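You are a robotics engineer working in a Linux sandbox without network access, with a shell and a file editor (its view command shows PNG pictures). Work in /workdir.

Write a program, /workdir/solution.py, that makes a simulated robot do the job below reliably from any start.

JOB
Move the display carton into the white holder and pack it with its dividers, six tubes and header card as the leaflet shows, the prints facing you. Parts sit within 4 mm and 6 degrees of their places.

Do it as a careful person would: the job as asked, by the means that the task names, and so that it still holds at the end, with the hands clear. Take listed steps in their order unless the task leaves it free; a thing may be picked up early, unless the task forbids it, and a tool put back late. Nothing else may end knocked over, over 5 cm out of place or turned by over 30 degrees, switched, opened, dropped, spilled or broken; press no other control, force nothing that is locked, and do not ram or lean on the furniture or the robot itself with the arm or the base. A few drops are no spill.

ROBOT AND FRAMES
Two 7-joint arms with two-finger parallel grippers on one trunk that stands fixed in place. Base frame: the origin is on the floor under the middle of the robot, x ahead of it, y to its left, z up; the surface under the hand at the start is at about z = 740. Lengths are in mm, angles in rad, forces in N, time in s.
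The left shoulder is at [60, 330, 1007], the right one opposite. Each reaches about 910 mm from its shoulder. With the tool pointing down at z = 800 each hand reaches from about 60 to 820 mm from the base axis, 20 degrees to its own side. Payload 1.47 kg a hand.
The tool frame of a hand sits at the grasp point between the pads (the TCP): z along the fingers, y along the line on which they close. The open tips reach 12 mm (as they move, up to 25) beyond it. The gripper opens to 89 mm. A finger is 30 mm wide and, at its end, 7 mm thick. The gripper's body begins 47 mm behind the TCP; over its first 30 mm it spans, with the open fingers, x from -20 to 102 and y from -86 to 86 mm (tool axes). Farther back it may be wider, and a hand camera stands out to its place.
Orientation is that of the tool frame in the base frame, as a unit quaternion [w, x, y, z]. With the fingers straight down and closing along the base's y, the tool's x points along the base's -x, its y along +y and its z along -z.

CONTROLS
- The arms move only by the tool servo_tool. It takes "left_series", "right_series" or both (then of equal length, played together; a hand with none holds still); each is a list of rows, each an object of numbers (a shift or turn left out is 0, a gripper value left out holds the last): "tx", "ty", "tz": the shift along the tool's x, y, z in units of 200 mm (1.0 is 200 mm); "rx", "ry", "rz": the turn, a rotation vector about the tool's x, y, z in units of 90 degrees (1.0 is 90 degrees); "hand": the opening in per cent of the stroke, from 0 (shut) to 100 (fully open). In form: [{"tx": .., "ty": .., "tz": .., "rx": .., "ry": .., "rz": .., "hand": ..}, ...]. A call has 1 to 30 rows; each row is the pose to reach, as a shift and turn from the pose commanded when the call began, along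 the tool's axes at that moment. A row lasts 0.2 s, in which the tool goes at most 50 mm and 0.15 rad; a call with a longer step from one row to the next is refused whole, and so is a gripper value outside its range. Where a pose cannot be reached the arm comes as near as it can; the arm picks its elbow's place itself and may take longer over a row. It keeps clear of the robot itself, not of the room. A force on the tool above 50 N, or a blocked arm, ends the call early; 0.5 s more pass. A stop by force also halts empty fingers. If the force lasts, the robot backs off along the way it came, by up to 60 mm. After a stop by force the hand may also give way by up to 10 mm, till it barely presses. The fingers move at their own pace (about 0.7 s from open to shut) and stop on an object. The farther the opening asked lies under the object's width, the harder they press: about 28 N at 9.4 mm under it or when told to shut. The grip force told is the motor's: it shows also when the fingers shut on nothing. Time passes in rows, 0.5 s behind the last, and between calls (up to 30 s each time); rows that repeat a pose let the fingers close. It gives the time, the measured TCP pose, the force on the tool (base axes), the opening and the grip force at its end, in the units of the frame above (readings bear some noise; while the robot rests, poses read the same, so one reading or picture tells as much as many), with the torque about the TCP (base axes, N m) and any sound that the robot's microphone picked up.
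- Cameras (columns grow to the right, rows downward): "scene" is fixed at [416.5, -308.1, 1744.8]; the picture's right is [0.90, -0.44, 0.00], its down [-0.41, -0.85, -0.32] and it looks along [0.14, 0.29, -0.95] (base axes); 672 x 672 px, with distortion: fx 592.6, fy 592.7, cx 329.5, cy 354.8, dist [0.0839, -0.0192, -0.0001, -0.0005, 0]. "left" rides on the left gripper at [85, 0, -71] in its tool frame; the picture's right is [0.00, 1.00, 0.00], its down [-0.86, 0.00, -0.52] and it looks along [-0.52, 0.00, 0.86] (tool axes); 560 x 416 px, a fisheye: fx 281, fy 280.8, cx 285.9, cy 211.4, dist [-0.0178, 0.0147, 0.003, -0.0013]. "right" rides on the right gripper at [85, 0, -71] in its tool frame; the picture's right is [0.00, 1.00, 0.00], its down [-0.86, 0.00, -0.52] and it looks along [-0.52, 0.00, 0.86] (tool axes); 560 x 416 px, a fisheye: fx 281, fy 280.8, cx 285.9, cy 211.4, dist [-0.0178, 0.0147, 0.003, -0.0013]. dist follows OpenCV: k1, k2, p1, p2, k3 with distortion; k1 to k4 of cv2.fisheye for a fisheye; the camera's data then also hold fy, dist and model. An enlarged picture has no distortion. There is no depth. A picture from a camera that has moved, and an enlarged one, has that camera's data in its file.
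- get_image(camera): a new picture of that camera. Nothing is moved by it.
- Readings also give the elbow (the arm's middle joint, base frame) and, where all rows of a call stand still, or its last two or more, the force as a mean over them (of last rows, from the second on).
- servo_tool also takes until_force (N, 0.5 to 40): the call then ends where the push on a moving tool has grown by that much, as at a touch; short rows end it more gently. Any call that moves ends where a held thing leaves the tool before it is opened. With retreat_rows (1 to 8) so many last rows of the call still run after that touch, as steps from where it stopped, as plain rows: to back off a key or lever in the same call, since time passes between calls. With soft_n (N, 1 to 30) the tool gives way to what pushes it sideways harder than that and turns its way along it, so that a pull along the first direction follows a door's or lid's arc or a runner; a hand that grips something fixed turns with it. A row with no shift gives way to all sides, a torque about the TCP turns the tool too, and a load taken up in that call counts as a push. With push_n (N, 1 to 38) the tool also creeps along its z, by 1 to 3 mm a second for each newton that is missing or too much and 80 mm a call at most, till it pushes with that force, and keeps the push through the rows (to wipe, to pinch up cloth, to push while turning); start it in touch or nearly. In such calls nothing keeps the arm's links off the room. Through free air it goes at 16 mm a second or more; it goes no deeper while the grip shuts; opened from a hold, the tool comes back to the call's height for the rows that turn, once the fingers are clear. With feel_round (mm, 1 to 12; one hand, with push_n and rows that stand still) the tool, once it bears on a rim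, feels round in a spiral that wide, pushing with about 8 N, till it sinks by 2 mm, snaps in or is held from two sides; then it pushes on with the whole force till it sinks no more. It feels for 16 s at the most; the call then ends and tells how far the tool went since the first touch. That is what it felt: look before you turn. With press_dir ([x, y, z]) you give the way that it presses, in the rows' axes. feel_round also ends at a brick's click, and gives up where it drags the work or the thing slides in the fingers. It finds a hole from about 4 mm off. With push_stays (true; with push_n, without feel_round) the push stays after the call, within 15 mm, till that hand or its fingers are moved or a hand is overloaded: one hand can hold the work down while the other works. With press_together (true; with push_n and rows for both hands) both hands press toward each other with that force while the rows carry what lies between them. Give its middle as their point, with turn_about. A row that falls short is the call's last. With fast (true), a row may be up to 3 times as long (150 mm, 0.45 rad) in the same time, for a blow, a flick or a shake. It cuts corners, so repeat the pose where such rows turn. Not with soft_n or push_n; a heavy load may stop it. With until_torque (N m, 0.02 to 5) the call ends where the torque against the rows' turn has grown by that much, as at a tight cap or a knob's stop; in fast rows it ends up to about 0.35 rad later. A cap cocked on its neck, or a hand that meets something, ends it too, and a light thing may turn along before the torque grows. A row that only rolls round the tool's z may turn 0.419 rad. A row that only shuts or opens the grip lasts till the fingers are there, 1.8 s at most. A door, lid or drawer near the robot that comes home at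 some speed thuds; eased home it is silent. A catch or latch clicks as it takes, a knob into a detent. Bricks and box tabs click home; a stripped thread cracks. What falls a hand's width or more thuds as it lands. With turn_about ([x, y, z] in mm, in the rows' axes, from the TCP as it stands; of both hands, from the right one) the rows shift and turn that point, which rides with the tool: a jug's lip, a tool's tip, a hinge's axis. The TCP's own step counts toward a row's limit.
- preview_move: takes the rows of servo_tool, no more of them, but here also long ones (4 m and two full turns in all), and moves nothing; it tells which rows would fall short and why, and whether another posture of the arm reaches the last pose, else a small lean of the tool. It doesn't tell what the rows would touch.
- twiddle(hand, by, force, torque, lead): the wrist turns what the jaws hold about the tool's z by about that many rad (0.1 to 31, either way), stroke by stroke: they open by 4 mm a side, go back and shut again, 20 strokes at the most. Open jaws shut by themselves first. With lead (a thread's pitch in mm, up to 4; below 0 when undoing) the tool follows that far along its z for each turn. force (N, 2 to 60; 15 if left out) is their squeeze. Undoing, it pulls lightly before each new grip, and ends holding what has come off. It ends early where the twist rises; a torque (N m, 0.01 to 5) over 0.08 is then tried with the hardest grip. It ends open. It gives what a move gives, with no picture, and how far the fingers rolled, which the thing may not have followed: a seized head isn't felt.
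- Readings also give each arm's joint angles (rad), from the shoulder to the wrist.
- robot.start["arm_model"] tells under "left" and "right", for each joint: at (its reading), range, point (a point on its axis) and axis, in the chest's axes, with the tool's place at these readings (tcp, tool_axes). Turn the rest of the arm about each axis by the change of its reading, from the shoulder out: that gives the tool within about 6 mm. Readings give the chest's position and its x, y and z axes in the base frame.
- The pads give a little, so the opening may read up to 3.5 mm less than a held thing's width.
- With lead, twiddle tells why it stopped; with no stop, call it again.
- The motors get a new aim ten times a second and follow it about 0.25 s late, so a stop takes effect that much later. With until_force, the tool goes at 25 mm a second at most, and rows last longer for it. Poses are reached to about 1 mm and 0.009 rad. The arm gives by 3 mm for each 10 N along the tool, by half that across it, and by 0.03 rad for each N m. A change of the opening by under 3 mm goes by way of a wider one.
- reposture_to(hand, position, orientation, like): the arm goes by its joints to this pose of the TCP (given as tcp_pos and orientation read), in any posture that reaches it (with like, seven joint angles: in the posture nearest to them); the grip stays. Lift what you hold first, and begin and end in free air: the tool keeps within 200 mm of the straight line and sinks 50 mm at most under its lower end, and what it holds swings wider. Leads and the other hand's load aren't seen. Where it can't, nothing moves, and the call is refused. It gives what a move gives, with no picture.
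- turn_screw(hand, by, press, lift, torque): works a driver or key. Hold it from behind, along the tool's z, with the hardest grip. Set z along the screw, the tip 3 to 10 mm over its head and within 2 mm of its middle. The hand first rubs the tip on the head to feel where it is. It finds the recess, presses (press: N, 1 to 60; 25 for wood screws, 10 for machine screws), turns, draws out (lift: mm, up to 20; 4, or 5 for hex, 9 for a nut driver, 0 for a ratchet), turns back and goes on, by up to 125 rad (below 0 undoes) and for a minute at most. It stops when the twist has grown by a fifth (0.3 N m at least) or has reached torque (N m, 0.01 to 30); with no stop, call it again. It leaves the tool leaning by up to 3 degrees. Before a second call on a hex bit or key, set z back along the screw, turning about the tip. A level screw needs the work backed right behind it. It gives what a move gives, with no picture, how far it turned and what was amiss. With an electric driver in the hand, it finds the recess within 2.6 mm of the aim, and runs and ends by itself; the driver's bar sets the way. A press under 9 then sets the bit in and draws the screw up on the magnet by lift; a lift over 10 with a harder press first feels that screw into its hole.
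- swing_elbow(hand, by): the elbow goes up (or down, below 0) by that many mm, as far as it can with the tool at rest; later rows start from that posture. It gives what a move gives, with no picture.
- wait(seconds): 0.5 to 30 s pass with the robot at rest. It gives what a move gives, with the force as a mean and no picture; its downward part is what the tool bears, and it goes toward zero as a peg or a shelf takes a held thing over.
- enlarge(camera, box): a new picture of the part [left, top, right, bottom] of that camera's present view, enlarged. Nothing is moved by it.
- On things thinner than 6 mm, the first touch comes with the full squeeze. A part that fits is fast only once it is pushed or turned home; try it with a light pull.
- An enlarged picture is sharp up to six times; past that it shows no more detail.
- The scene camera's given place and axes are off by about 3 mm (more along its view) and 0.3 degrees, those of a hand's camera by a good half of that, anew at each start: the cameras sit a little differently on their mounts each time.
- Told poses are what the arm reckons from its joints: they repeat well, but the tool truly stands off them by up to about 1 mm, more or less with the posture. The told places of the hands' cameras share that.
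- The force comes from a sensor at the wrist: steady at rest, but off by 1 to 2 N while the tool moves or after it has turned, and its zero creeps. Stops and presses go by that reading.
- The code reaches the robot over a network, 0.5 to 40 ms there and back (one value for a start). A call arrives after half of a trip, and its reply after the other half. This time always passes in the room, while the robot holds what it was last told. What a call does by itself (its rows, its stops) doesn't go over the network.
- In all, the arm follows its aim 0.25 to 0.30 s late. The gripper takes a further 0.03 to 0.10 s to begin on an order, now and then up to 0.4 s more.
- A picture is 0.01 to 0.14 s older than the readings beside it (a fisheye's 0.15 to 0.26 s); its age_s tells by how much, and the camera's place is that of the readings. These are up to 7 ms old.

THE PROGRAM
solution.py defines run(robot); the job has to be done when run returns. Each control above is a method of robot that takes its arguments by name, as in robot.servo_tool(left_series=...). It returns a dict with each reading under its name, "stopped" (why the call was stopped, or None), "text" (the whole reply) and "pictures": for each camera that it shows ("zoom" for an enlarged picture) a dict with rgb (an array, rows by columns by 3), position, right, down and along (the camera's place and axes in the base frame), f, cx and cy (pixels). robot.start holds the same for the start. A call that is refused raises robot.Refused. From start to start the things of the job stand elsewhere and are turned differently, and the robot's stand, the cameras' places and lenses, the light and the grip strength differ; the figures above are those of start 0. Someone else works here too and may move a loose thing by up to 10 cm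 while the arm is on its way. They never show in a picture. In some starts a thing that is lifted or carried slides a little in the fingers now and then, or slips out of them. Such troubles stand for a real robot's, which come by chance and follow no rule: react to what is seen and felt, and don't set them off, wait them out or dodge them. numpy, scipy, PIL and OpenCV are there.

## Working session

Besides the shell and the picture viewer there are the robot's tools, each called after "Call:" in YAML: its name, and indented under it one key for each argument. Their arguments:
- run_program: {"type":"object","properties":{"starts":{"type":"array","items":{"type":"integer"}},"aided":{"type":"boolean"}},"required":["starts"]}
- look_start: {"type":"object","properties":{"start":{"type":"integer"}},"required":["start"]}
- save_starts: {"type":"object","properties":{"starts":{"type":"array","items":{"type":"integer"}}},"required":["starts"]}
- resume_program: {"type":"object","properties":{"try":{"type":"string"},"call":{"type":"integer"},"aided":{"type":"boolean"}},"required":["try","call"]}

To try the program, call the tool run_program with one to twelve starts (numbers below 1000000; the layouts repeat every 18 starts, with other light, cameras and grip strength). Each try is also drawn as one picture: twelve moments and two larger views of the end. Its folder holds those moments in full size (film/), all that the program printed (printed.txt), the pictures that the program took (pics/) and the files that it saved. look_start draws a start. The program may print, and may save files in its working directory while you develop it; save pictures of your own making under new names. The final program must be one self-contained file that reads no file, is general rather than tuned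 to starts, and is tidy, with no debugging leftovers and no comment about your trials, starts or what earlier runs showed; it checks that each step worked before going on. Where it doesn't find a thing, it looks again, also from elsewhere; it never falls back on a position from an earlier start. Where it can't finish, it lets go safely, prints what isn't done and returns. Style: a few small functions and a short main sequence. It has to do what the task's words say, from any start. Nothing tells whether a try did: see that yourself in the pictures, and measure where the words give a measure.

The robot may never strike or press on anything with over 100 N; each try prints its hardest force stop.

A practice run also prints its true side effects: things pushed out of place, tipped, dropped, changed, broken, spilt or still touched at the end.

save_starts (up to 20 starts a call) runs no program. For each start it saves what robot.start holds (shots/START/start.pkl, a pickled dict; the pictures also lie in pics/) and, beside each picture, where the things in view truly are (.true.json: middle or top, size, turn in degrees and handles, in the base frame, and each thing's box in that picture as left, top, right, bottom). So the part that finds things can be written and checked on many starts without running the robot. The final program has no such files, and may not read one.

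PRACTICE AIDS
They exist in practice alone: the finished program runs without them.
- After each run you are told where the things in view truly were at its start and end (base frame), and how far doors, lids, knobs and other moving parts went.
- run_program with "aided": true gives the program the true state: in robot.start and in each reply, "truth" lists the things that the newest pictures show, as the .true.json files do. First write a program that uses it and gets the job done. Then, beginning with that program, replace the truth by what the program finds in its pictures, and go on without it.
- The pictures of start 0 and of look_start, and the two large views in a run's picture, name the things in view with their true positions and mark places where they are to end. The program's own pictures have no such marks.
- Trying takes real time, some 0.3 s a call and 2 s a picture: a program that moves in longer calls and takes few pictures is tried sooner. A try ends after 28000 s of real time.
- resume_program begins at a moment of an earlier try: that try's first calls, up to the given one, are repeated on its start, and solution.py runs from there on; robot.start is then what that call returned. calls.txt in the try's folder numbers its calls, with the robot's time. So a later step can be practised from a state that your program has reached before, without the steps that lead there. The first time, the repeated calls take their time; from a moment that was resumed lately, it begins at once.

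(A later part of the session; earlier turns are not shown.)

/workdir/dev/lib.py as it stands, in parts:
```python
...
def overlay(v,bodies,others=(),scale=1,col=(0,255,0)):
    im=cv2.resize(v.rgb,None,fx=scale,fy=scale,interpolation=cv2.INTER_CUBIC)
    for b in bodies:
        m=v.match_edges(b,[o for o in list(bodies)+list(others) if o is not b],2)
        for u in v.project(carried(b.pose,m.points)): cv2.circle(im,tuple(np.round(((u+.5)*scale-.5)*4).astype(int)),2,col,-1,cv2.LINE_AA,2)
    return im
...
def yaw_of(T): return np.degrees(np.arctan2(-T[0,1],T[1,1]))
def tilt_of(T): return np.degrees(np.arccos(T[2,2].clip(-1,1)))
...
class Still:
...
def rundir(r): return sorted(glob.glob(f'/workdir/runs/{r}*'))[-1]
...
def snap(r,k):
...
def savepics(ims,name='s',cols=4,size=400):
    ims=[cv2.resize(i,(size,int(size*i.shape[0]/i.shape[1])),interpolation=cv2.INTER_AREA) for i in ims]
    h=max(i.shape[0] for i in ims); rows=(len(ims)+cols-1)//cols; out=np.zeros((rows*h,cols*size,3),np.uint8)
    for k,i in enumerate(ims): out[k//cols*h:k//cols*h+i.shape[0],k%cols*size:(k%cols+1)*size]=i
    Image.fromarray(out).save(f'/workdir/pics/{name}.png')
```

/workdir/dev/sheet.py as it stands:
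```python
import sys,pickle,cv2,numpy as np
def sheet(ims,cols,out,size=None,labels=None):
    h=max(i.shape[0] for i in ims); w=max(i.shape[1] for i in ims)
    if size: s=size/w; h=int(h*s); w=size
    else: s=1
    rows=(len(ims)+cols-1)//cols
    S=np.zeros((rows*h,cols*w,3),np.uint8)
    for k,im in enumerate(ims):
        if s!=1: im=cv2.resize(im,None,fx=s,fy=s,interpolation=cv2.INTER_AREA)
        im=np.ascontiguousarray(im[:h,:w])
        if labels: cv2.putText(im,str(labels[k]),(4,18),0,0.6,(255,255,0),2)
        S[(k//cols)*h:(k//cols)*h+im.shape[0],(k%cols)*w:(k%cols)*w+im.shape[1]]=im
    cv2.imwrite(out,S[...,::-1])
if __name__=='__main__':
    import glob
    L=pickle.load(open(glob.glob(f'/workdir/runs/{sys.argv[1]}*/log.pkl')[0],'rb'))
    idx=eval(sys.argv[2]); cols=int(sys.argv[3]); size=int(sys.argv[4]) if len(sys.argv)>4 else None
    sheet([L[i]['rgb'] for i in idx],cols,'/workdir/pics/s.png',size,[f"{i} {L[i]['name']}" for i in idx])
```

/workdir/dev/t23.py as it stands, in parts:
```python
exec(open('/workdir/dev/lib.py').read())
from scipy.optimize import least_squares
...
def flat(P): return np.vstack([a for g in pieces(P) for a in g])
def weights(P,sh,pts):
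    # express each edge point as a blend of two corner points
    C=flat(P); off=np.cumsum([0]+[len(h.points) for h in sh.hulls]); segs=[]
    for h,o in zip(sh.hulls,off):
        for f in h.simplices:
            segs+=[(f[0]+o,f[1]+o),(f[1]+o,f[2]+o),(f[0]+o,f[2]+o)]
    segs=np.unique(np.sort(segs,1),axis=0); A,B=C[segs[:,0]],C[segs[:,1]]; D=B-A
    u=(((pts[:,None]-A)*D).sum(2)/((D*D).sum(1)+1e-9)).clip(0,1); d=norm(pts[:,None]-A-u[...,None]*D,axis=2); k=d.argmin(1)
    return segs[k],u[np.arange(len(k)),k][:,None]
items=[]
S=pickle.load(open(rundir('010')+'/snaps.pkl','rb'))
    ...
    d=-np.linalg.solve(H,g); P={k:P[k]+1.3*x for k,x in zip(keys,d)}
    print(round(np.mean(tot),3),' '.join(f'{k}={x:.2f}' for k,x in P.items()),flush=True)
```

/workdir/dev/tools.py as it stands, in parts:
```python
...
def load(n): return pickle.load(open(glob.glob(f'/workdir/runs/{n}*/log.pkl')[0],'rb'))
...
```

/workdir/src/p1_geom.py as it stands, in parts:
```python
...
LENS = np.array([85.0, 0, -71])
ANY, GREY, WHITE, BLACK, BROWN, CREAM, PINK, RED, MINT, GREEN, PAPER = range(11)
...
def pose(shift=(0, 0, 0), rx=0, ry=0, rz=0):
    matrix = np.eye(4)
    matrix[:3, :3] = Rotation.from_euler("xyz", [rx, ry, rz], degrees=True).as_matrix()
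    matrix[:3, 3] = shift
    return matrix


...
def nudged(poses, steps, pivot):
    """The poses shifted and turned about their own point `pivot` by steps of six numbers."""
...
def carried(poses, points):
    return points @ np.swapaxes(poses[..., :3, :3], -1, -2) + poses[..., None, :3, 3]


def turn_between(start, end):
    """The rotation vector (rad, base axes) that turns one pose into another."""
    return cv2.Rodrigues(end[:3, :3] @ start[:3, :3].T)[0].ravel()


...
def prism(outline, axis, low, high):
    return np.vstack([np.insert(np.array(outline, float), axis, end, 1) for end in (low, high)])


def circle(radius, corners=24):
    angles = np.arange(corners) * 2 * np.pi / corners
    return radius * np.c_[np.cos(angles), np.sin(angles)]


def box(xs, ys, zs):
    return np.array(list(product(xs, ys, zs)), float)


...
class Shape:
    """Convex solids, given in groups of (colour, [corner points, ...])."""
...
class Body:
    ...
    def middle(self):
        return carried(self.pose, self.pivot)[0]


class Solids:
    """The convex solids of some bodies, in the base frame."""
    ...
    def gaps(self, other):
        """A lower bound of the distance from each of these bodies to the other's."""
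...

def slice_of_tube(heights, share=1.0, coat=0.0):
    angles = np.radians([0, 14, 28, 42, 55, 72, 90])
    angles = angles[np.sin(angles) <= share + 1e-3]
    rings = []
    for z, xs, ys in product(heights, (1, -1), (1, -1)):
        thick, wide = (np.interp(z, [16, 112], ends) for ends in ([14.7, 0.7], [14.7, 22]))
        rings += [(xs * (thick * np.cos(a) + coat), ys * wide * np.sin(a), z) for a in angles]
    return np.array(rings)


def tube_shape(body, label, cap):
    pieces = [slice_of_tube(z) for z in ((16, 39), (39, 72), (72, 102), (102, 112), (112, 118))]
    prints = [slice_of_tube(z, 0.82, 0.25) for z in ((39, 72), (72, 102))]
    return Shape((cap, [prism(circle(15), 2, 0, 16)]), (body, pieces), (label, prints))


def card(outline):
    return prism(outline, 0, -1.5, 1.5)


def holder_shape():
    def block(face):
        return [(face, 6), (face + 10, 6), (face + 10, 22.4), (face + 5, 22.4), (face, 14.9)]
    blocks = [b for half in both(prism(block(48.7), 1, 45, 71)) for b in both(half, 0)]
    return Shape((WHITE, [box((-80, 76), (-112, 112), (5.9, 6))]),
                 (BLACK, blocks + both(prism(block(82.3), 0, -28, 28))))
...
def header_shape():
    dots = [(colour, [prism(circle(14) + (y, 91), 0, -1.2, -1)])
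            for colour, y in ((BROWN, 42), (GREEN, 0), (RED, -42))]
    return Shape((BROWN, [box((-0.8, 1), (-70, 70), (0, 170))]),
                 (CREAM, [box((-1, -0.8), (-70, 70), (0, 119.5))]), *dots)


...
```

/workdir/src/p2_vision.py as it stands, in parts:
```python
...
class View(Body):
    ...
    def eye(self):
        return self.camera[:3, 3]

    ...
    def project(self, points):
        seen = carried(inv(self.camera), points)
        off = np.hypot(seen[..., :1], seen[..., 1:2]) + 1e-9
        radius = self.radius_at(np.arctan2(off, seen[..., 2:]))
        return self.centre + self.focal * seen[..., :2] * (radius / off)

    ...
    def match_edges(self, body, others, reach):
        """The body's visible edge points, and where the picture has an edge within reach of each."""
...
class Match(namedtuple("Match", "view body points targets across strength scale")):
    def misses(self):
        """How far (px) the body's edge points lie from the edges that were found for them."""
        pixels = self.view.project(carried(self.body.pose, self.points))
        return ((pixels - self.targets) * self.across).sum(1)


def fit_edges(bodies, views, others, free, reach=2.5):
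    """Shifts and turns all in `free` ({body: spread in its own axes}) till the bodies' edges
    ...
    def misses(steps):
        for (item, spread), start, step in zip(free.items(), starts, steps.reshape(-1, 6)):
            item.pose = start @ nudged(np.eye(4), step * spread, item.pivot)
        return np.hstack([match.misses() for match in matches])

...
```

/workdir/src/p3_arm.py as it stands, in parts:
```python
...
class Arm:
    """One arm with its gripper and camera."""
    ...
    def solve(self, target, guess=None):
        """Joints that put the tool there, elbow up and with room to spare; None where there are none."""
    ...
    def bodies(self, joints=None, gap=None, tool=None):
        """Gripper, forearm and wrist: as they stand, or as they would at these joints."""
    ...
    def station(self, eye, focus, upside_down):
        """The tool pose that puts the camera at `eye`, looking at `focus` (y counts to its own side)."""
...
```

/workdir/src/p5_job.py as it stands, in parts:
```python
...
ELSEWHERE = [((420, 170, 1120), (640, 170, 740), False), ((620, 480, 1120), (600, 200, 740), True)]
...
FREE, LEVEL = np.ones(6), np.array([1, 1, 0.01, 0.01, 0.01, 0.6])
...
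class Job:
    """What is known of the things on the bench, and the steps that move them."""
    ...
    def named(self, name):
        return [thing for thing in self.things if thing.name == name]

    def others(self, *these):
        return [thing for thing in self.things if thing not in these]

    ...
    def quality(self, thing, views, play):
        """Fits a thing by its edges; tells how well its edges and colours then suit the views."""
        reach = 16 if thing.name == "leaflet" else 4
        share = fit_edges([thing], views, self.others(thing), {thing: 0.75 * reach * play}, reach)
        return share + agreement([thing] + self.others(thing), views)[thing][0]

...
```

```bash
cd /workdir; python - <<'EOF'
s=open('src/p1_geom.py').read()
a=s.index('def slice_of_tube'); b=s.index('def card(outline)')
s=s[:a]+'''def tube_shape(body, label, cap):
    def ring(z, thick, wide, pointed, angles, coat=0.0):
        return [(xs * (thick * np.cos(a) ** pointed + coat), ys * wide * np.sin(a), z)
                for a, xs, ys in product(angles, (1, -1), (1, -1))]
    profile = [(16.6, 15.3, 15.2, 1), (39.2, 12, 18.2, 1.33), (72, 7.1, 21.9, 1.5),
               (101.6, 2.7, 22.1, 1.5), (118, 1.2, 22.9, 1.5)]
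    skin = [ring(*level, np.radians([0, 14, 28, 42, 55, 72, 89])) for level in profile]
    prints = [ring(*level, np.linspace(0, angle, 5), 0.3)
              for level, angle in zip(profile[1:], (0.855, 0.79, 0.88))]
    return Shape((cap, [prism(circle(15), 2, 0, 16.6)]),
                 *[(colour, [np.array(low + high) for low, high in zip(rings, rings[1:])])
                   for colour, rings in ((body, skin), (label, prints))])


'''+s[b:]
open('src/p1_geom.py','w').write(s)
EOF
cd dev; cat > t24.py <<'EOF'
exec(open('/workdir/dev/lib.py').read())
P0=dict(cz=119.5,dy=42,dz=91,r=14,oy=0)
def pieces(P):
    return [(BROWN,[box((-0.8,1),(-70,70),(0,170))]),(CREAM,[box((-1,-0.8),(-70,70),(0,P['cz']))])]+[(c,[prism(circle(P['r'])+(y*P['dy']+P['oy'],P['dz']),0,-1.2,-1)]) for c,y in((BROWN,1),(GREEN,0),(RED,-1))]
def flat(P): return np.vstack([a for c,g in pieces(P) for a in g])
src=open('t23.py').read(); exec(src[src.index('def weights'):src.index('items=[]')])
items=[]
for k in (128,129,130,131,132):
    job,b,V,s=snap('010',k)
    for v in V:
        if v.eye[0]<400: items.append([Body(b.shape,s['after'],b.name),v,job.others(b),np.array([3,3,3,1,1,1.]),None])
P=dict(P0); keys=list(P)
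for it in range(5):
    H=np.eye(len(keys))/4; g=H@np.array([P[k]-P0[k] for k in keys]); tot=[]
    dC=[(flat({**P,k:P[k]+1e-3})-flat(P))/1e-3 for k in keys]; SH=Shape(*pieces(P))
    for item in items:
        b,v,oth,sp,T=item; b.shape=SH
        fit_edges([b],[v],oth,{b:sp},1.5)
        m=v.match_edges(b,oth,1.5); r=m.misses()/m.scale; w=m.strength/(1+(r/0.4)**2)
        sg,u=weights(P,b.shape,m.points)
        f=lambda pts,T=b.pose:((v.project(carried(T,pts))-m.targets)*m.across).sum(1)/m.scale
        J=np.array([(f(m.points+1e-2*(d[sg[:,0]]*(1-u)+d[sg[:,1]]*u))-r)/1e-2 for d in dC]).T
        K=np.array([(f(m.points,b.pose@nudged(np.eye(4),e*sp*1e-2,b.pivot))-r)/1e-2 for e in np.eye(6)]).T
        JW,KW=J.T*w,K.T*w; Ki=inv(KW@K+np.eye(6))
        H+=JW@J-JW@K@Ki@KW@J; g+=JW@r-JW@K@Ki@KW@r; tot.append(np.mean(abs(r)<0.4))
    d=-np.linalg.solve(H,g); P={k:P[k]+x for k,x in zip(keys,d)}
    print(round(np.mean(tot),3),' '.join(f'{k}={x:.2f}' for k,x in P.items()),flush=True)
EOF
export OMP_NUM_THREADS=1 OPENBLAS_NUM_THREADS=1; python t24.py; (python t22.py 0 4 > o0.txt &  python t22.py 3 4 > o1.txt; wait); sort -n o0.txt o1.txt
```

```text
0.784 cz=119.15 dy=42.12 dz=91.37 r=14.12 oy=-0.18
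0.924 cz=119.09 dy=42.12 dz=91.51 r=14.11 oy=-0.22
0.94 cz=119.03 dy=42.12 dz=91.53 r=14.09 oy=-0.26
0.942 cz=119.01 dy=42.11 dz=91.53 r=14.09 oy=-0.26
0.942 cz=118.99 dy=42.12 dz=91.52 r=14.09 oy=-0.27
47 cre in F 1.55(-0.3,-0.5, 0.5 y-0.1 t0.1) L 1.55(-0.2,-0.3, 0.2 y-0.1 t0.0) SL 1.56(-0.2,-0.2, 0.1 y-0.1 t0.1) 0.82 0.63 0.89 1.03
48 cre in F 1.57(-1.9, 1.1, 1.8 y 0.7 t0.5) L 1.27(-2.0,-0.5, 0.2 y 1.1 t0.0) SL 1.45(-1.9, 1.2, 0.1 y 1.4 t0.2) 0.94 0.63 0.89 0.76
51 gre    F 1.41(-0.3, 1.2, 0.1 y-0.4 t0.4) L 1.37(-0.3, 1.1,-0.0 y-0.3 t0.0) SL 1.34(-0.4, 1.1,-0.0 y-0.2 t0.0) 0.75 0.41 0.76 0.78
56 gre in F 1.46(-0.0,-0.3, 0.1 y 0.7 t0.3) L 1.45( 0.0,-0.4, 0.2 y 0.7 t0.0) SL 1.45(-0.0,-0.3, 0.2 y 0.7 t0.1) 0.73 0.45 1.00 0.87
67 pin in F 1.23(-1.5, 2.6, 2.7 y 0.8 t2.3) L 1.16(-0.4, 0.2, 0.2 y 0.7 t0.0) SL 1.13(-2.9, 4.0, 0.2 y 1.2 t0.1) 0.70 0.49 0.89 0.81
68 pin in F 1.36(-3.2, 4.8, 2.4 y 0.6 t1.5) L 1.16(-2.6, 3.7, 0.2 y 1.0 t0.0) SL 1.19(-2.5, 3.5, 0.3 y 0.8 t0.1) 0.75 0.42 0.85 1.00
95 gre    F 1.47( 0.6, 2.0, 3.3 y-0.0 t0.9) L 1.41(-0.6, 2.5, 0.0 y 0.1 t0.0) SL 1.41(-0.6, 2.5, 0.1 y 0.1 t0.1) 0.87 0.42 0.72 0.82
99 gre in F 1.13( 0.4,-0.4, 0.4 y 0.5 t0.4) L 1.10( 0.2,-0.3, 0.2 y 0.5 t0.0) SL 1.07(-2.9, 4.9, 0.1 y 1.1 t0.1) 0.71 0.43 0.72 0.75
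100 gre in F 1.41(-2.6, 4.5, 3.2 y 0.5 t0.8) L 1.11(-2.4, 3.9, 0.2 y 0.6 t0.0) SL 1.04(-2.8, 4.7, 0.3 y 0.7 t0.0) 0.78 0.39 0.74 0.92
103 gre in F 1.42(-0.7,-0.2, 0.4 y 0.1 t0.2) L 1.42(-0.6,-0.2, 0.2 y 0.1 t0.0) SL 1.41(-0.7,-0.0, 0.2 y 0.1 t0.2) 0.83 0.39 0.75 0.79
104 gre in F 1.26(-2.1, 2.9, 2.3 y 0.3 t0.8) L 1.14(-1.8, 2.3, 0.2 y 0.6 t0.0) SL 1.06(-2.3, 3.0, 0.1 y 0.6 t0.0) 0.86 0.36 0.80 0.88
107 gre in F 1.40(-0.1,-0.1, 0.4 y 0.5 t0.2) L 1.41( 0.0,-0.3, 0.2 y 0.5 t0.0) SL 1.41( 0.1,-0.3, 0.2 y 0.6 t0.1) 0.91 0.40 0.75 0.79
108 gre in F 1.37(-2.5, 4.4, 3.0 y 0.6 t1.3) L 1.09(-1.9, 3.3, 0.2 y 0.8 t0.0) SL 1.08(-2.6, 4.5, 0.3 y 1.1 t0.0) 0.83 0.39 0.83 0.95
112 gre in F 1.41(-0.3,-0.5, 0.5 y 0.7 t0.1) L 1.41(-0.2,-0.5, 0.2 y 0.6 t0.0) SL 1.40(-0.3,-0.3, 0.4 y 0.7 t0.1) 0.87 0.43 0.74 0.78
119 pin in F 1.35(-2.2, 3.0, 2.5 y 0.1 t0.4) L 1.16(-2.2, 2.7, 0.2 y 0.3 t0.0) SL 1.21(-2.0, 2.5, 0.2 y 0.2 t0.1) 0.81 0.31 0.83 0.91
123 pin in F 1.39(-2.7, 4.2, 2.7 y 0.5 t0.4) L 1.17(-2.5, 3.8, 0.2 y 0.6 t0.0) SL 1.17(-2.7, 4.0, 0.2 y 0.7 t0.2) 0.86 0.31 0.81 0.89
127 pin in F 1.30(-2.7, 4.0, 3.1 y 0.2 t0.8) L 1.10(-0.7, 0.4, 0.2 y 0.1 t0.0) SL 1.17(-2.8, 4.3, 0.3 y 0.3 t0.2) 0.80 0.38 0.75 0.79
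```

```bash
cd /workdir; sed -i 's/circle(14) + (y, 91)/circle(14.1) + (y, 91.5)/; s/((BROWN, 42), (GREEN, 0), (RED, -42))/((BROWN, 42.1), (GREEN, 0), (RED, -42.1))/; s/(0, 119.5))/(0, 119))/' src/p1_geom.py; cd dev; cat > t20.py <<'EOF'
exec(open('/workdir/dev/lib.py').read())
ims=[]
for k in (127,99,67):
  for vi in (0,1):
    job,b,V,s=snap('010',k); v=V[vi]; c=job.named('carton')[0]
    t=min([t for t in s['truth'] if 'tube' in t['name']],key=lambda t:norm(t['centre']-b.middle))
    b.pose=pose(np.r_[b.middle[:2],749.2],rz=yaw_of(b.pose)); job.quality(b,V,LEVEL)
    print(k,t,b.middle,(inv(v.tool0)@v.pose)[:3,3],np.degrees(turn_between(v.tool0,v.pose)))
    m=v.match_edges(b,job.others(b),2); P=v.project(carried(b.pose,m.points)); u=(P.min(0)+P.max(0))/2; h=int((P.max(0)-P.min(0)).max()/2+40)
    sc=660/(2*h); x0,y0=np.clip(u.astype(int)-h,0,560-2*h)
    im=cv2.resize(v.rgb[y0:y0+2*h,x0:x0+2*h],None,fx=sc,fy=sc,interpolation=cv2.INTER_CUBIC)
    for p in P[::2]: cv2.circle(im,tuple(np.round((p-(x0,y0)+.5)*sc-.5).astype(int)),1,(0,0,255),-1)
    m=v.match_edges(c,job.others(c),2)
    for p in v.project(carried(c.pose,m.points)): cv2.circle(im,tuple(np.round((p-(x0,y0)+.5)*sc-.5).astype(int)),1,(0,255,0),-1)
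    ims.append(im)
savepics(ims[0::2]+ims[1::2],cols=3,size=600)
EOF
python t20.py
```

```text
127 {'name': 'display tube', 'centre': [585.0, -148.0, 808.0], 'size': [44.0, 30.0, 118.0], 'yaw': -90.0, 'tilt': 0, 'foot_top_z': [749.0, 867.0]} [ 585.86 -146.19  808.2 ] [ 0.82  0.42 -0.6 ] [-0.05  0.12  0.05]
127 {'name': 'display tube', 'centre': [585.0, -148.0, 808.0], 'size': [44.0, 30.0, 118.0], 'yaw': -90.0, 'tilt': 0, 'foot_top_z': [749.0, 867.0]} [ 585.86 -146.19  808.2 ] [-0.16 -0.24 -0.31] [ 0.   -0.02  0.09]
99 {'name': 'display tube', 'centre': [583.0, -102.0, 808.0], 'size': [44.0, 30.0, 118.0], 'yaw': 91.0, 'tilt': 0, 'foot_top_z': [749.0, 867.0]} [ 584.6 -100.9  808.2] [-0.  0.  0.] [0. 0. 0.]
99 {'name': 'display tube', 'centre': [583.0, -102.0, 808.0], 'size': [44.0, 30.0, 118.0], 'yaw': 91.0, 'tilt': 0, 'foot_top_z': [749.0, 867.0]} [ 584.6 -100.9  808.2] [0. 0. 0.] [0. 0. 0.]
67 {'name': 'display tube', 'centre': [625.0, -147.0, 808.0], 'size': [44.0, 30.0, 118.0], 'yaw': 90.0, 'tilt': 0, 'foot_top_z': [749.0, 867.0]} [ 626.07 -145.41  808.2 ] [ 0.72  0.47 -0.61] [-0.06  0.11  0.05]
67 {'name': 'display tube', 'centre': [625.0, -147.0, 808.0], 'size': [44.0, 30.0, 118.0], 'yaw': 90.0, 'tilt': 0, 'foot_top_z': [749.0, 867.0]} [ 626.07 -145.41  808.2 ] [-0.18 -0.27 -0.01] [ 0.01 -0.06  0.04]
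```

View /workdir/pics/s.png

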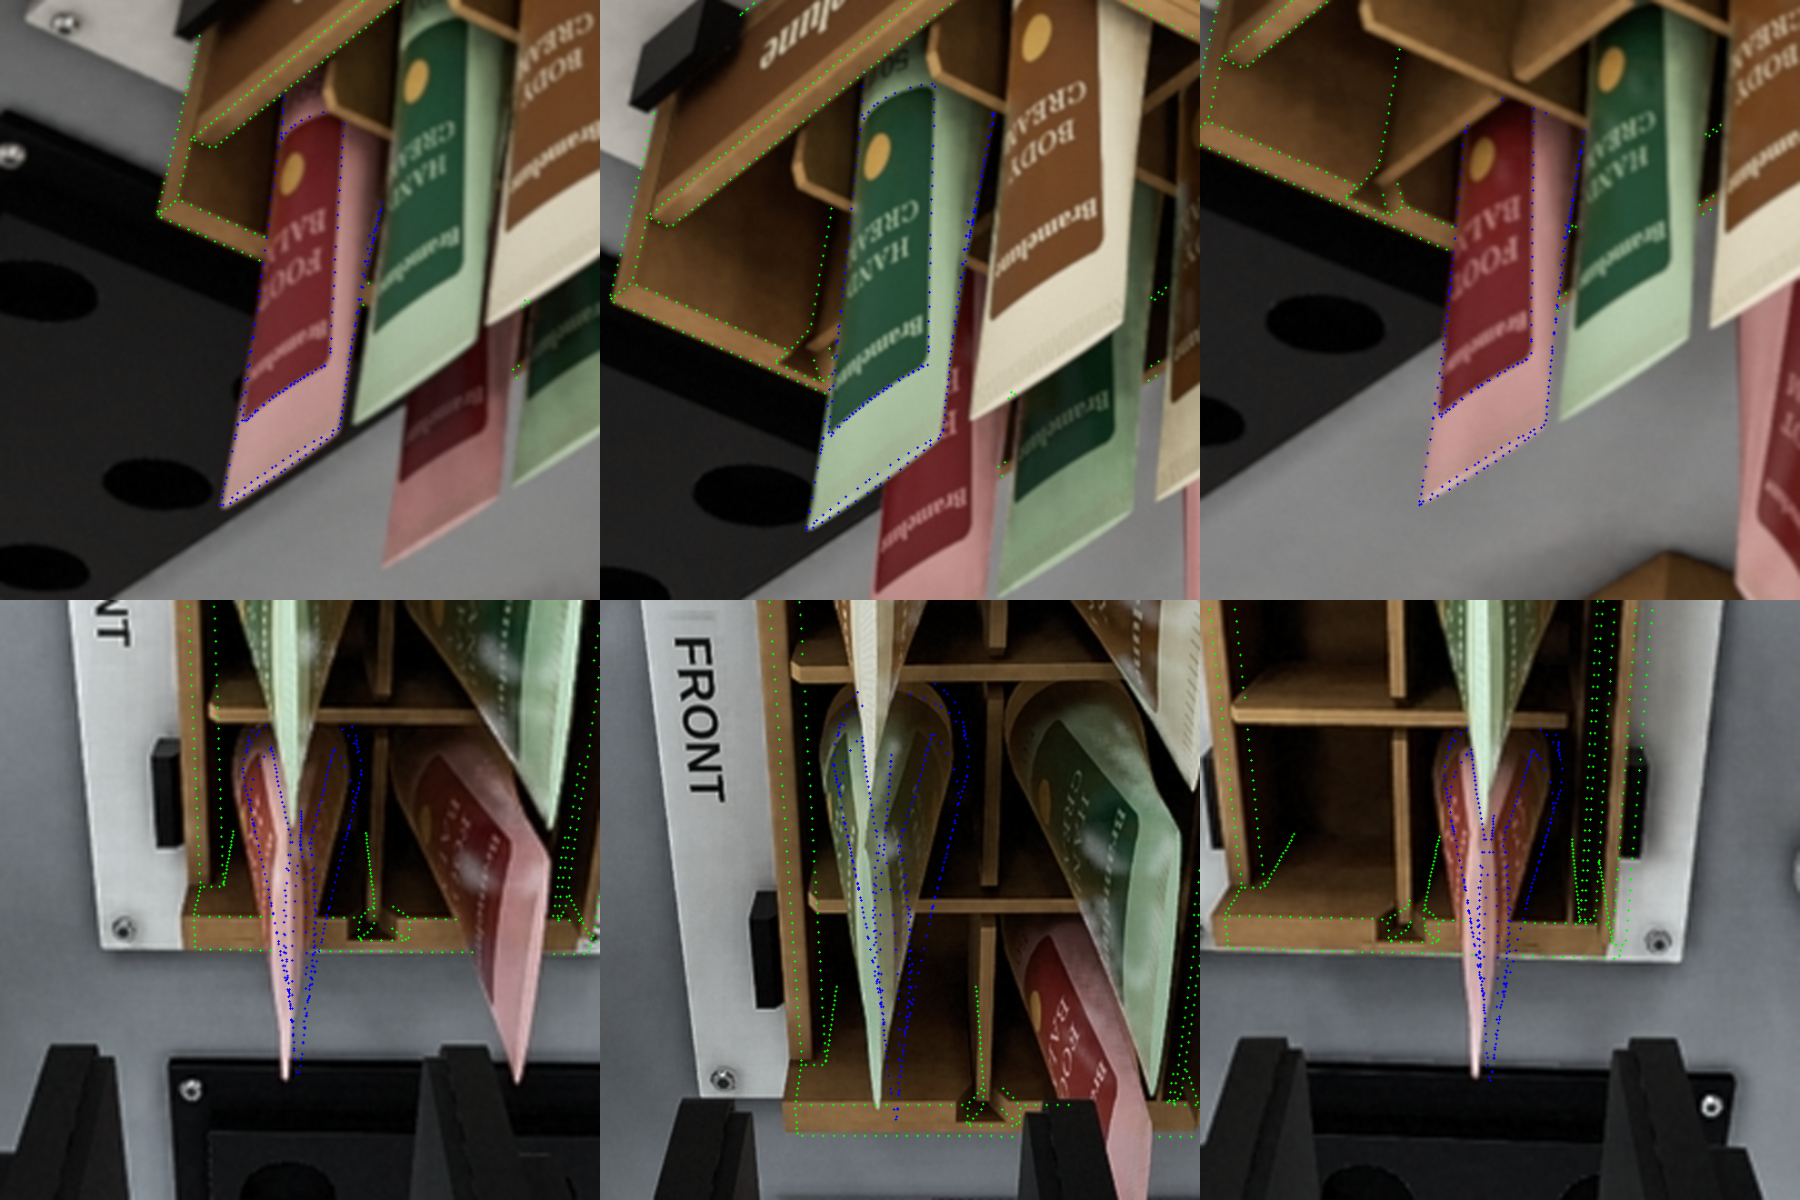

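```bash
cd /workdir/dev; cat > t25.py <<'EOF'
exec(open('/workdir/dev/lib.py').read())
R=sys.argv[3]; S=pickle.load(open(rundir(R)+'/snaps.pkl','rb'))
SP=np.array([1.2,1.2,1.2,.15,.15,.15])
for k,s in enumerate(S):
    if not any(abs(v['pose']-v['tool0']).max()>1e-6 for v in s['views']) or k%int(sys.argv[2])!=int(sys.argv[1]) or (60<k<128 and k%3): continue
    job,b,V,s=snap(R,k); h=job.named('holder')[0]; c=job.named('carton')[0]; t0=time.time()
    for v in V: v.pose=v.tool0
    sh=[fit_edges([h],[v],job.others(h),{v:SP},6) for v in V]
    if b is not c:
        q=fit_edges([c,h],V,job.others(h,c),{c:LEVEL,**{v:SP/2 for v in V}},2)
    else: q=0
    held=s['after'][2,3]>770
    qq=job.quality(b,V,FREE if held else LEVEL)
    tr=lambda n,x:min([t for t in s['truth'] if n in t['name']],key=lambda t:norm(t['centre']-x.middle))
    t=tr(b.name.split()[-1],b); tc=tr('carton',c)
    e=b.middle-t['centre']-((c.middle-tc['centre']) if b is not c else 0)
    print(k,b.name[:5],'H' if held else ' ',np.round(sh,2),f'{q:.2f} q{qq:.2f}',' '.join(str((v.eye*0+(carried(v.pose@inv(v.tool0),h.middle[None])[0]-h.middle)).round(1)) for v in V),'c',(c.middle-tc['centre']).round(1),'rel',e.round(1),f"t{tilt_of(b.pose):.1f}/{t['tilt']} {time.time()-t0:.1f}s",flush=True)
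EOF
export OMP_NUM_THREADS=1 OPENBLAS_NUM_THREADS=1; (python t25.py 0 2 010 > o0.txt &  python t25.py 1 2 010 > o1.txt; wait); sort -n o0.txt o1.txt
```

```text
33 carto H [0.78 0.82] 0.00 q1.37 [-0.1  0.3 -0.1] [-1.4 -0.2 -0.3] c [ 0.8  0.2 -0.2] rel [ 0.8  0.2 -0.2] t0.2/0 0.9s
34 carto   [0.74 0.96] 0.00 q1.46 [-0.3  0.3 -0.1] [ 1.8 -0.   1. ] c [0.9 1.  1. ] rel [0.9 1.  1. ] t0.1/0 0.9s
36 long  H [0.97 0.9 ] 0.80 q1.82 [0.  0.5 2. ] [ 0.3 -0.3  0.2] c [1.4 1.1 0.2] rel [0.4 0.2 0.6] t0.4/0 1.2s
37 long    [0.97 0.87] 0.77 q1.75 [0.1 1.1 0.5] [ 0.4 -0.3  0. ] c [1.6 1.  0.2] rel [-1.  -0.7  0.6] t0.1/0 1.2s
39 short H [0.84 0.88] 0.79 q1.84 [-0.2  2.1  0.2] [ 0.3 -0.1 -0.1] c [1.3 1.  0.2] rel [-0.5  0.3  0. ] t0.3/0 1.1s
40 short H [0.82 0.88] 0.79 q1.81 [1.8 0.3 2. ] [ 0.4 -0.3  0.1] c [1.5 1.  0.2] rel [ 0.7 -0.4  1.1] t0.7/0 1.1s
41 short   [0.9  0.87] 0.80 q1.11 [0.5 1.3 0.3] [ 0.2 -0.2  0.1] c [0.8 1.4 0.2] rel [-0.5 -1.4  1.3] t0.4/0 1.2s
43 short H [0.88 0.89] 0.75 q1.80 [-0.9  2.1 -0.7] [ 0.5 -0.1 -0.2] c [0.7 1.5 0.2] rel [ 0.1 -0.2 -1.3] t0.6/0 1.2s
44 short   [0.88 0.87] 0.79 q1.17 [1.  1.2 0.8] [ 0.5 -0.2 -0.2] c [1.3 1.3 0.2] rel [ 1.2  0.3 -1.1] t0.7/0 1.1s
46 cream H [0.95 0.86] 0.74 q1.52 [-2.   2.  -0.7] [ 0.3 -0.1 -0. ] c [1.3 1.4 0.2] rel [-1.2 -0.5 -0.1] t0.8/1 1.5s
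47 cream   [0.94 0.87] 0.75 q1.43 [0.6 0.5 1. ] [ 0.1 -0.4  0.4] c [1.4 1.3 0.2] rel [ 0.   0.  -0.5] t0.3/0 1.6s
49 cream H [0.71 0.91] 0.75 q1.51 [-0.5  0.8  0.4] [ 2.1 -0.6 -0.2] c [1.5 1.3 0.2] rel [-0.  -0.5 -0.8] t0.5/0 1.4s
50 cream   [0.73 0.93] 0.79 q1.41 [-0.6  0.9  0.5] [ 1.7 -0.9 -0.3] c [1.6 1.2 0.2] rel [-0.6 -0.7  0.5] t0.5/0 1.5s
52 green H [0.72 0.96] 0.77 q1.45 [-0.5  0.7  0.2] [ 1.8 -1.  -0.5] c [1.5 1.3 0.2] rel [-0.5 -0.2 -0.8] t2.5/3 1.4s
53 green H [0.71 0.68] 0.72 q1.38 [-0.4  0.6 -0.3] [ 1.8  2.  -1.4] c [1.2 1.8 0.2] rel [ 0.1  0.2 -0.2] t1.7/1 1.5s
54 green H [0.68 0.97] 0.77 q1.44 [-0.4  0.7  0.3] [ 2.3 -0.6  0.7] c [1.6 1.4 0.2] rel [ 0.2 -1.3  0.1] t0.6/1 1.4s
55 green H [0.73 0.96] 0.77 q1.46 [-0.4  0.8  0.3] [ 2.2 -0.7  0.1] c [1.6 1.4 0.2] rel [-0.2 -0.8  0.1] t0.3/0 1.5s
56 green   [0.76 0.96] 0.78 q1.34 [-0.6  1.   0.5] [ 2.4 -0.5  0.2] c [1.6 1.4 0.2] rel [ 0.2 -0.4  0.5] t0.2/0 1.5s
59 pink  H [0.68 0.97] 0.72 q1.57 [-0.5  0.7  0.4] [ 2.2 -0.6  0.6] c [1.6 1.4 0.2] rel [ 0.4 -0.7  0.4] t2.0/2 1.5s
60 pink  H [0.68 0.98] 0.73 q1.56 [-0.4  0.8  0.4] [2.9 0.6 1.3] c [1.7 1.4 0.2] rel [ 0.  -0.2  1.1] t1.1/1 1.5s
63 pink  H [0.67 0.97] 0.73 q1.50 [-0.4  0.9  0.3] [1.6 0.5 0.8] c [1.6 1.4 0.2] rel [-0.6 -0.   0.7] t4.4/5 1.4s
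66 pink  H [0.68 0.95] 0.73 q1.48 [-0.5  0.8  0.5] [ 2.9 -1.   1.3] c [1.6 1.4 0.2] rel [ 0.8 -1.1  0.3] t1.1/1 1.4s
69 pink  H [0.7  0.97] 0.74 q1.48 [-0.4  0.7  0.4] [ 1.8 -0.   0.8] c [1.5 1.4 0.2] rel [-0.9 -0.1  0.1] t2.9/3 1.5s
72 pink  H [0.7  0.98] 0.73 q1.44 [-0.4  0.7  0.4] [ 2.5 -0.7  0.1] c [1.6 1.4 0.2] rel [ 0.3 -1.  -0.4] t0.6/1 1.5s
75 pink  H [0.7  0.97] 0.73 q1.48 [-0.6  0.7  0.5] [ 2.  -0.8  0.8] c [1.5 1.4 0.2] rel [-0.7 -0.7  0.3] t1.0/1 1.5s
81 cream   [0.95 0.89] 0.81 q1.51 [0.  1.  1.3] [ 0.6 -0.2  0.5] c [1.5 1.3 0.2] rel [-0.6 -0.3  0.3] t0.3/0 1.6s
84 cream H [0.92 0.88] 0.84 q1.48 [-0.6  0.9  1.1] [ 0.6 -0.2  0.4] c [1.4 1.2 0.2] rel [-0.6 -0.5  0.6] t0.2/1 1.5s
87 cream H [0.95 0.87] 0.77 q1.54 [-1.1  2.5 -0.7] [ 0.6 -0.2  0.4] c [1.4 1.3 0.2] rel [-0.2  0.8  0.4] t3.5/4 1.5s
93 cream   [0.76 0.93] 0.76 q1.56 [-0.6  0.6  0.3] [ 3.3 -0.1  0.2] c [1.5 1.2 0.2] rel [-0.8 -0.6  0.3] t0.3/0 1.5s
96 green H [0.72 0.97] 0.78 q1.43 [-0.4  0.6  0.1] [ 2.3 -0.3  0.6] c [1.6 1.3 0.2] rel [0.1 0.1 1.3] t1.9/2 1.6s
102 green H [0.72 0.97] 0.79 q1.26 [-0.5  0.6  0.2] [ 2.4 -0.2  0.7] c [1.5 1.3 0.2] rel [-0.5 -0.3 -0. ] t1.3/2 1.6s
105 green H [0.72 0.96] 0.78 q1.35 [-0.5  0.5  0.1] [ 2.5 -0.9  0.3] c [1.5 1.4 0.2] rel [-0.5 -1.1 -0.1] t2.3/2 1.5s
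111 green H [0.7  0.96] 0.82 q1.40 [-0.6  0.4  0.2] [ 2.  -0.8 -0.3] c [1.5 1.3 0.2] rel [-0.4 -0.3  0.2] t2.1/2 1.5s
114 pink  H [0.69 0.97] 0.75 q1.37 [-0.5  0.8  0.2] [ 0.9 -1.8 -0.7] c [1.4 1.3 0.2] rel [-0.5  0.4  0.2] t2.9/3 1.5s
117 pink  H [0.69 0.96] 0.76 q1.44 [-0.6  0.8  0.4] [ 2.2 -0.5  0.4] c [1.6 1.3 0.2] rel [ 0.2 -1.2 -0.1] t0.6/1 1.4s
120 pink  H [0.69 0.97] 0.75 q1.39 [-0.6  0.9  0.3] [ 1.6 -0.7  0.5] c [1.5 1.3 0.2] rel [-0.2 -0.5  0.6] t1.3/2 1.5s
126 pink  H [0.69 0.97] 0.76 q1.38 [-0.7  0.6  0.1] [1.5 0.1 0.3] c [1.5 1.3 0.2] rel [-0.4 -0.2  0.4] t0.5/1 1.5s
129 heade H [0.91 0.89] 0.79 q1.82 [-0.6  0.8 -1.3] [ 0.2 -0.2  0.2] c [1.3 1.3 0.2] rel [ 0.1 -0.9 -1.4] t0.2/0 1.4s
130 heade H [0.94 0.88] 0.73 q1.83 [-0.1  2.5 -0.6] [ 0.2 -0.2  0.5] c [1.4 1.4 0.2] rel [ 0.1  0.7 -1.7] t0.2/0 1.3s
131 heade H [0.94 0.86] 0.80 q1.85 [-0.7  2.3 -0.7] [ 0.4 -0.3  0.2] c [1.6 1.  0.2] rel [-0.9  1.9 -1.5] t1.4/1 1.3s
132 heade H [0.94 0.87] 0.82 q1.85 [0.3 0.9 0.7] [ 0.2 -0.3  0.5] c [0.8 0.6 0.2] rel [ 1.   1.3 -0. ] t0.5/1 1.3s
```

```bash
cd /workdir/dev; python - <<'EOF'
exec(open('/workdir/dev/lib.py').read())
S=pickle.load(open(rundir('010')+'/snaps.pkl','rb'))
for k in (35,36,37,39,40,41,43,44,46,47,52,53,54,87,129,130,131,132):
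    o=[]
    for v in S[k]['views']:
        T=v['tool0']; o.append(f"{(inv(T)@np.r_[v['meta']['position'],1])[:3]} age {v['meta']['age_s']}")
    print(k,*o)
v=S[129]['views']; print([ (w['mount'][:3,3],np.degrees(turn_between(np.eye(4),w['mount']))) for w in v])
EOF
cat > t20.py <<'EOF'
exec(open('/workdir/dev/lib.py').read())
ims=[]
SP=np.array([1.2,1.2,1.2,.15,.15,.15])
for k in (129,130,46):
    job,b,V,s=snap('010',k); v=V[0]; h=job.named('holder')[0]; c=job.named('carton')[0]; v.pose=v.tool0; b.pose=s['after']
    fit_edges([h],[v],job.others(h),{v:SP},6)
    ims.append(overlay(v,[h,c],job.others(h,c),3)[300:1300,300:1300])
savepics(ims,cols=3,size=660)
EOF
python t20.py
```

```text
35 [ 85.92  -0.62 -69.4 ] age 0.205 [ 85.06   1.15 -70.64] age 0.226
36 [ 86.1   -1.25 -70.19] age 0.208 [ 84.99   1.22 -70.63] age 0.242
37 [ 86.19  -1.19 -70.51] age 0.207 [ 85.06   1.15 -70.64] age 0.241
39 [ 85.89   1.23 -69.66] age 0.229 [ 85.06   1.15 -70.64] age 0.24
40 [ 86.16   0.94 -70.11] age 0.21 [ 85.06   1.29 -70.64] age 0.221
41 [ 86.16   0.98 -70.48] age 0.221 [ 85.06   1.15 -70.64] age 0.232
43 [ 85.89   1.03 -70.29] age 0.212 [ 85.06   1.15 -70.64] age 0.223
44 [ 86.11   1.16 -69.75] age 0.201 [ 85.06   1.15 -70.64] age 0.212
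46 [ 85.86  -1.26 -69.57] age 0.22 [ 85.06   1.15 -70.64] age 0.22
47 [ 85.67  -0.83 -70.31] age 0.217 [ 85.06   1.15 -70.64] age 0.218
52 [ 83.83   0.04 -70.25] age 0.204 [ 86.3    0.01 -70.58] age 0.214
53 [ 83.74  -0.03 -70.33] age 0.228 [ 86.19  -0.22 -70.41] age 0.239
54 [ 83.83   0.04 -70.25] age 0.21 [ 86.21  -0.25 -70.52] age 0.211
87 [ 85.91  -0.99 -70.3 ] age 0.199 [ 84.19   0.13 -70.77] age 0.233
129 [ 85.87  -1.24 -69.89] age 0.212 [ 85.12   0.53 -70.44] age 0.223
130 [ 85.99  -0.85 -69.79] age 0.226 [ 85.25   0.68 -70.46] age 0.237
131 [ 86.    -1.28 -69.68] age 0.197 [ 85.18   0.6  -70.45] age 0.231
132 [ 85.74  -1.07 -70.07] age 0.198 [ 85.18   0.6  -70.45] age 0.241
[(array([ 0.99, -1.27, -4.54]), array([ 0.04,  0.02, -0.07])), (array([1.74, 1.75, 1.37]), array([ 0.38,  0.01, -0.01]))]
```

View /workdir/pics/s.png

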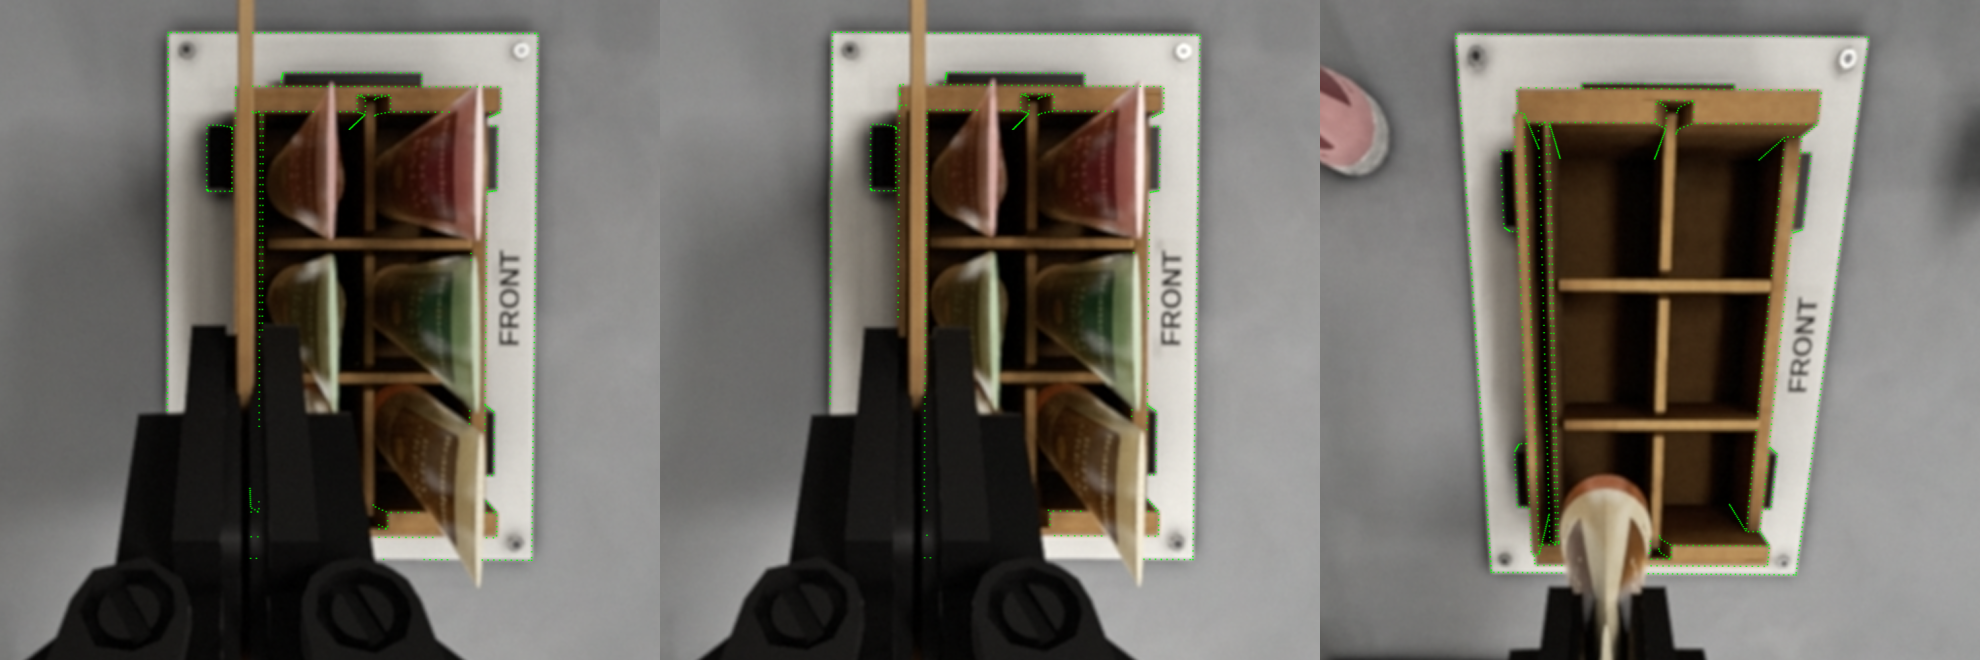

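```bash
cd /workdir/dev; python - <<'EOF'
exec(open('/workdir/dev/lib.py').read())
S=pickle.load(open(rundir('010')+'/snaps.pkl','rb'))
seen=set(); rows={0:[],1:[]}
for k in (0,17,32,33,35,37,38,41,42,45,48,51,57,78,94,113,128,129,133):
    for v in S[k]['views']:
        T=v['tool0']; key=tuple(T[:3,3].round(-1))
        if key in seen: continue
        seen.add(key); side=int(v['mount'][2,3]>0); m=v['meta']
        rot=''
        if m.get('model')=='fisheye':
            rot=np.array([m[a] for a in('right','down','along')])@T[:3,:3]; rot=rot[[0,2]].round(4).ravel().tolist()
        rows[side].append(f"{k} {T[:3,3].round()} yaw {yaw_of(T):.0f} off {np.array(m['position'])-carried(T,LENS)[0]} {rot}")
for s in rows: print(*rows[s],sep='\n'); print()
print(S[0]['views'][0]['meta'])
EOF
```

```text
0 [ 500.  200. 1173.] yaw -180 off [ 1.89 -1.1  -0.45] [-0.0014, 1.0, 0.0008, -0.517, -0.0014, 0.856]
0 [ 384.  278. 1096.] yaw -48 off [ 1.48 -0.62 -0.69] [-0.0026, 1.0, -0.0013, -0.5173, -0.0002, 0.8559]
35 [699. 170. 879.] yaw 90 off [ 0.85 -0.94 -1.48] 
37 [606. -97. 878.] yaw 90 off [ 1.18 -1.2  -0.48] 
38 [649. 146. 883.] yaw 90 off [ 1.   -1.21 -0.78] 
41 [580. -73. 880.] yaw 180 off [ 1.16 -0.97 -0.53] 
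42 [649. 240. 882.] yaw 91 off [ 1.03 -1.19 -0.68] 
45 [ 338. -205.  929.] yaw 112 off [ 0.76 -1.2  -0.75] 
48 [ 384.  278. 1095.] yaw -48 off [ 0.78 -0.83 -0.54] 
78 [ 452. -178.  929.] yaw 93 off [ 1.   -1.07 -0.53] 
128 [755. 179. 956.] yaw 89 off [ 0.93 -1.56 -0.31] 
129 [ 650.  -90. 1000.] yaw 90 off [ 1.25 -1.3  -0.52] 

0 [ 500. -300. 1174.] yaw -180 off [ 0.26  0.9  -0.43] [-0.001, 1.0, 0.0003, -0.5182, -0.0008, 0.8552]
0 [ 384. -378. 1095.] yaw 48 off [ 0.25  1.13 -0.45] [0.001, 1.0, -0.0021, -0.5179, 0.0023, 0.8555]
32 [423. 132. 878.] yaw -127 off [ 0.14  0.97 -0.5 ] 
33 [651. -99. 883.] yaw 90 off [-0.2   1.   -0.34] 
35 [ 384. -378. 1095.] yaw 48 off [-0.86  0.77 -0.37] 
48 [627. -49. 938.] yaw -91 off [-0.15  1.17 -0.7 ] 
51 [ 515. -269.  929.] yaw 163 off [ 0.06  0.7  -0.54] 
57 [ 506. -428.  921.] yaw -156 off [ 0.43  1.08 -0.26] 
94 [ 483. -333.  930.] yaw 152 off [-0.09  1.34 -0.31] 
113 [ 727. -178.  931.] yaw 148 off [ 0.02  1.09 -0.45] 
133 [ 650.  -99. 1036.] yaw -90 off [-0.26  1.2  -0.02] 

{'position': array([ 531.6,  198.9, 1279.4]), 'right': array([-0., -1., -0.]), 'down': array([-1.  ,  0.  , -0.06]), 'along': array([ 0.06,  0.  , -1.  ]), 'f': 281.0, 'cx': 285.9, 'cy': 211.4, 'fy': 280.8, 'dist': array([-0.02,  0.01,  0.  , -0.  ]), 'model': 'fisheye', 'age_s': 0.224, 'n': 4}
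```

```bash
cd /workdir/dev; python - <<'EOF'
exec(open('/workdir/dev/lib.py').read())
from collections import Counter
c=Counter()
for s in range(18):
    seen=[]
    for f in glob.glob(f'/workdir/shots/{s}/pics/*.true.json'):
        j=json.load(open(f)); j=j if isinstance(j,list) else j.get('things',j)
        for t in j:
            if 'tube' in t['name'] and t['centre'] not in seen: seen.append(t['centre']); c[(t['centre'][2],t['tilt'])]+=1
print(c)
o=[]
for s in range(0,36,3):
    st=pickle.load(open(f'/workdir/shots/{s}/start.pkl','rb')); 
    class R: start=st
    for side in('left','right'):
        a=Arm(R,side); o.append(a.lens.on_tool[:3,3]-LENS)
print(np.std(o,0),np.abs(o).max(0))
for s in (0,5):
  job=Job(Still(s))
  for a in job.arms: print([None if (q:=a.solve(a.station(*st))) is None else q.round(1).tolist() for st in ELSEWHERE])
EOF
```

```text
Counter({(799.0, 0): 74, (805.0, 0): 21, (749.0, 98): 8, (767.0, 78): 2, (750.0, 96): 1, (764.0, 81): 1, (768.0, 77): 1})
[0.76 0.8  0.24] [1.44 1.6  1.2 ]
[[0.7, -0.5, 0.0, 2.7, -1.6, 0.6, 1.9], [-0.1, 0.3, 0.0, 1.4, 0.1, 1.4, 1.4]]
[None, [-0.2, 0.3, 0.0, 1.4, 0.1, 1.5, 1.3]]
[[0.7, -0.5, 0.0, 2.7, -1.6, 0.6, 1.9], [-0.1, 0.3, 0.0, 1.4, 0.1, 1.4, 1.4]]
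[None, [-0.2, 0.3, 0.0, 1.4, 0.1, 1.5, 1.3]]
```

```bash
cd /workdir/dev; python - <<'EOF'
exec(open('/workdir/dev/lib.py').read())
job=Job(Still(0))
for st in [((680,170,1130),(620,120,740),False),((500,150,1130),(560,100,740),False),((520,500,1150),(500,350,740),False),((620,480,1120),(600,200,740),True),((330,150,1130),(400,100,740),True)]:
  print(st,[None if (q:=a.solve(T:=a.station(*st))) is None else (q.round(1).tolist(),T[:3,3].round().tolist()) for a in job.arms])
  try:
    Q=[a.solve(a.station(*st)) for a in job.arms]; print('  gap',Solids(job.arms[0].bodies(Q[0],88)).gaps(Solids(job.arms[1].bodies(Q[1],88))).min())
  except Exception as e: pass
EOF
```

```text
((680, 170, 1130), (620, 120, 740), False) [None, None]
  gap 100.44596734971358
((500, 150, 1130), (560, 100, 740), False) [([0.5, -0.4, 0.0, 2.6, 0.6, 0.3, -0.7], [489.0, 109.0, 1020.0]), ([0.2, -0.5, 0.0, 2.6, 0.8, 0.5, -1.1], [489.0, -209.0, 1020.0])]
  gap 165.29270351993802
((520, 500, 1150), (500, 350, 740), False) [([-0.6, 0.4, 0.0, 1.5, 0.7, 1.9, -2.3], [520.0, 447.0, 1039.0]), ([-0.7, 0.7, 0.0, 1.0, 0.6, 2.1, -2.3], [520.0, -547.0, 1039.0])]
  gap 727.8808942340943
((620, 480, 1120), (600, 200, 740), True) [([-0.1, 0.3, 0.0, 1.4, 0.1, 1.4, 1.4], [614.0, 339.0, 1057.0]), ([-0.2, 0.3, 0.0, 1.4, 0.1, 1.5, 1.3], [614.0, -439.0, 1057.0])]
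  gap 572.0476152353184
((330, 150, 1130), (400, 100, 740), True) [None, None]
  gap 100.44596734971358
```

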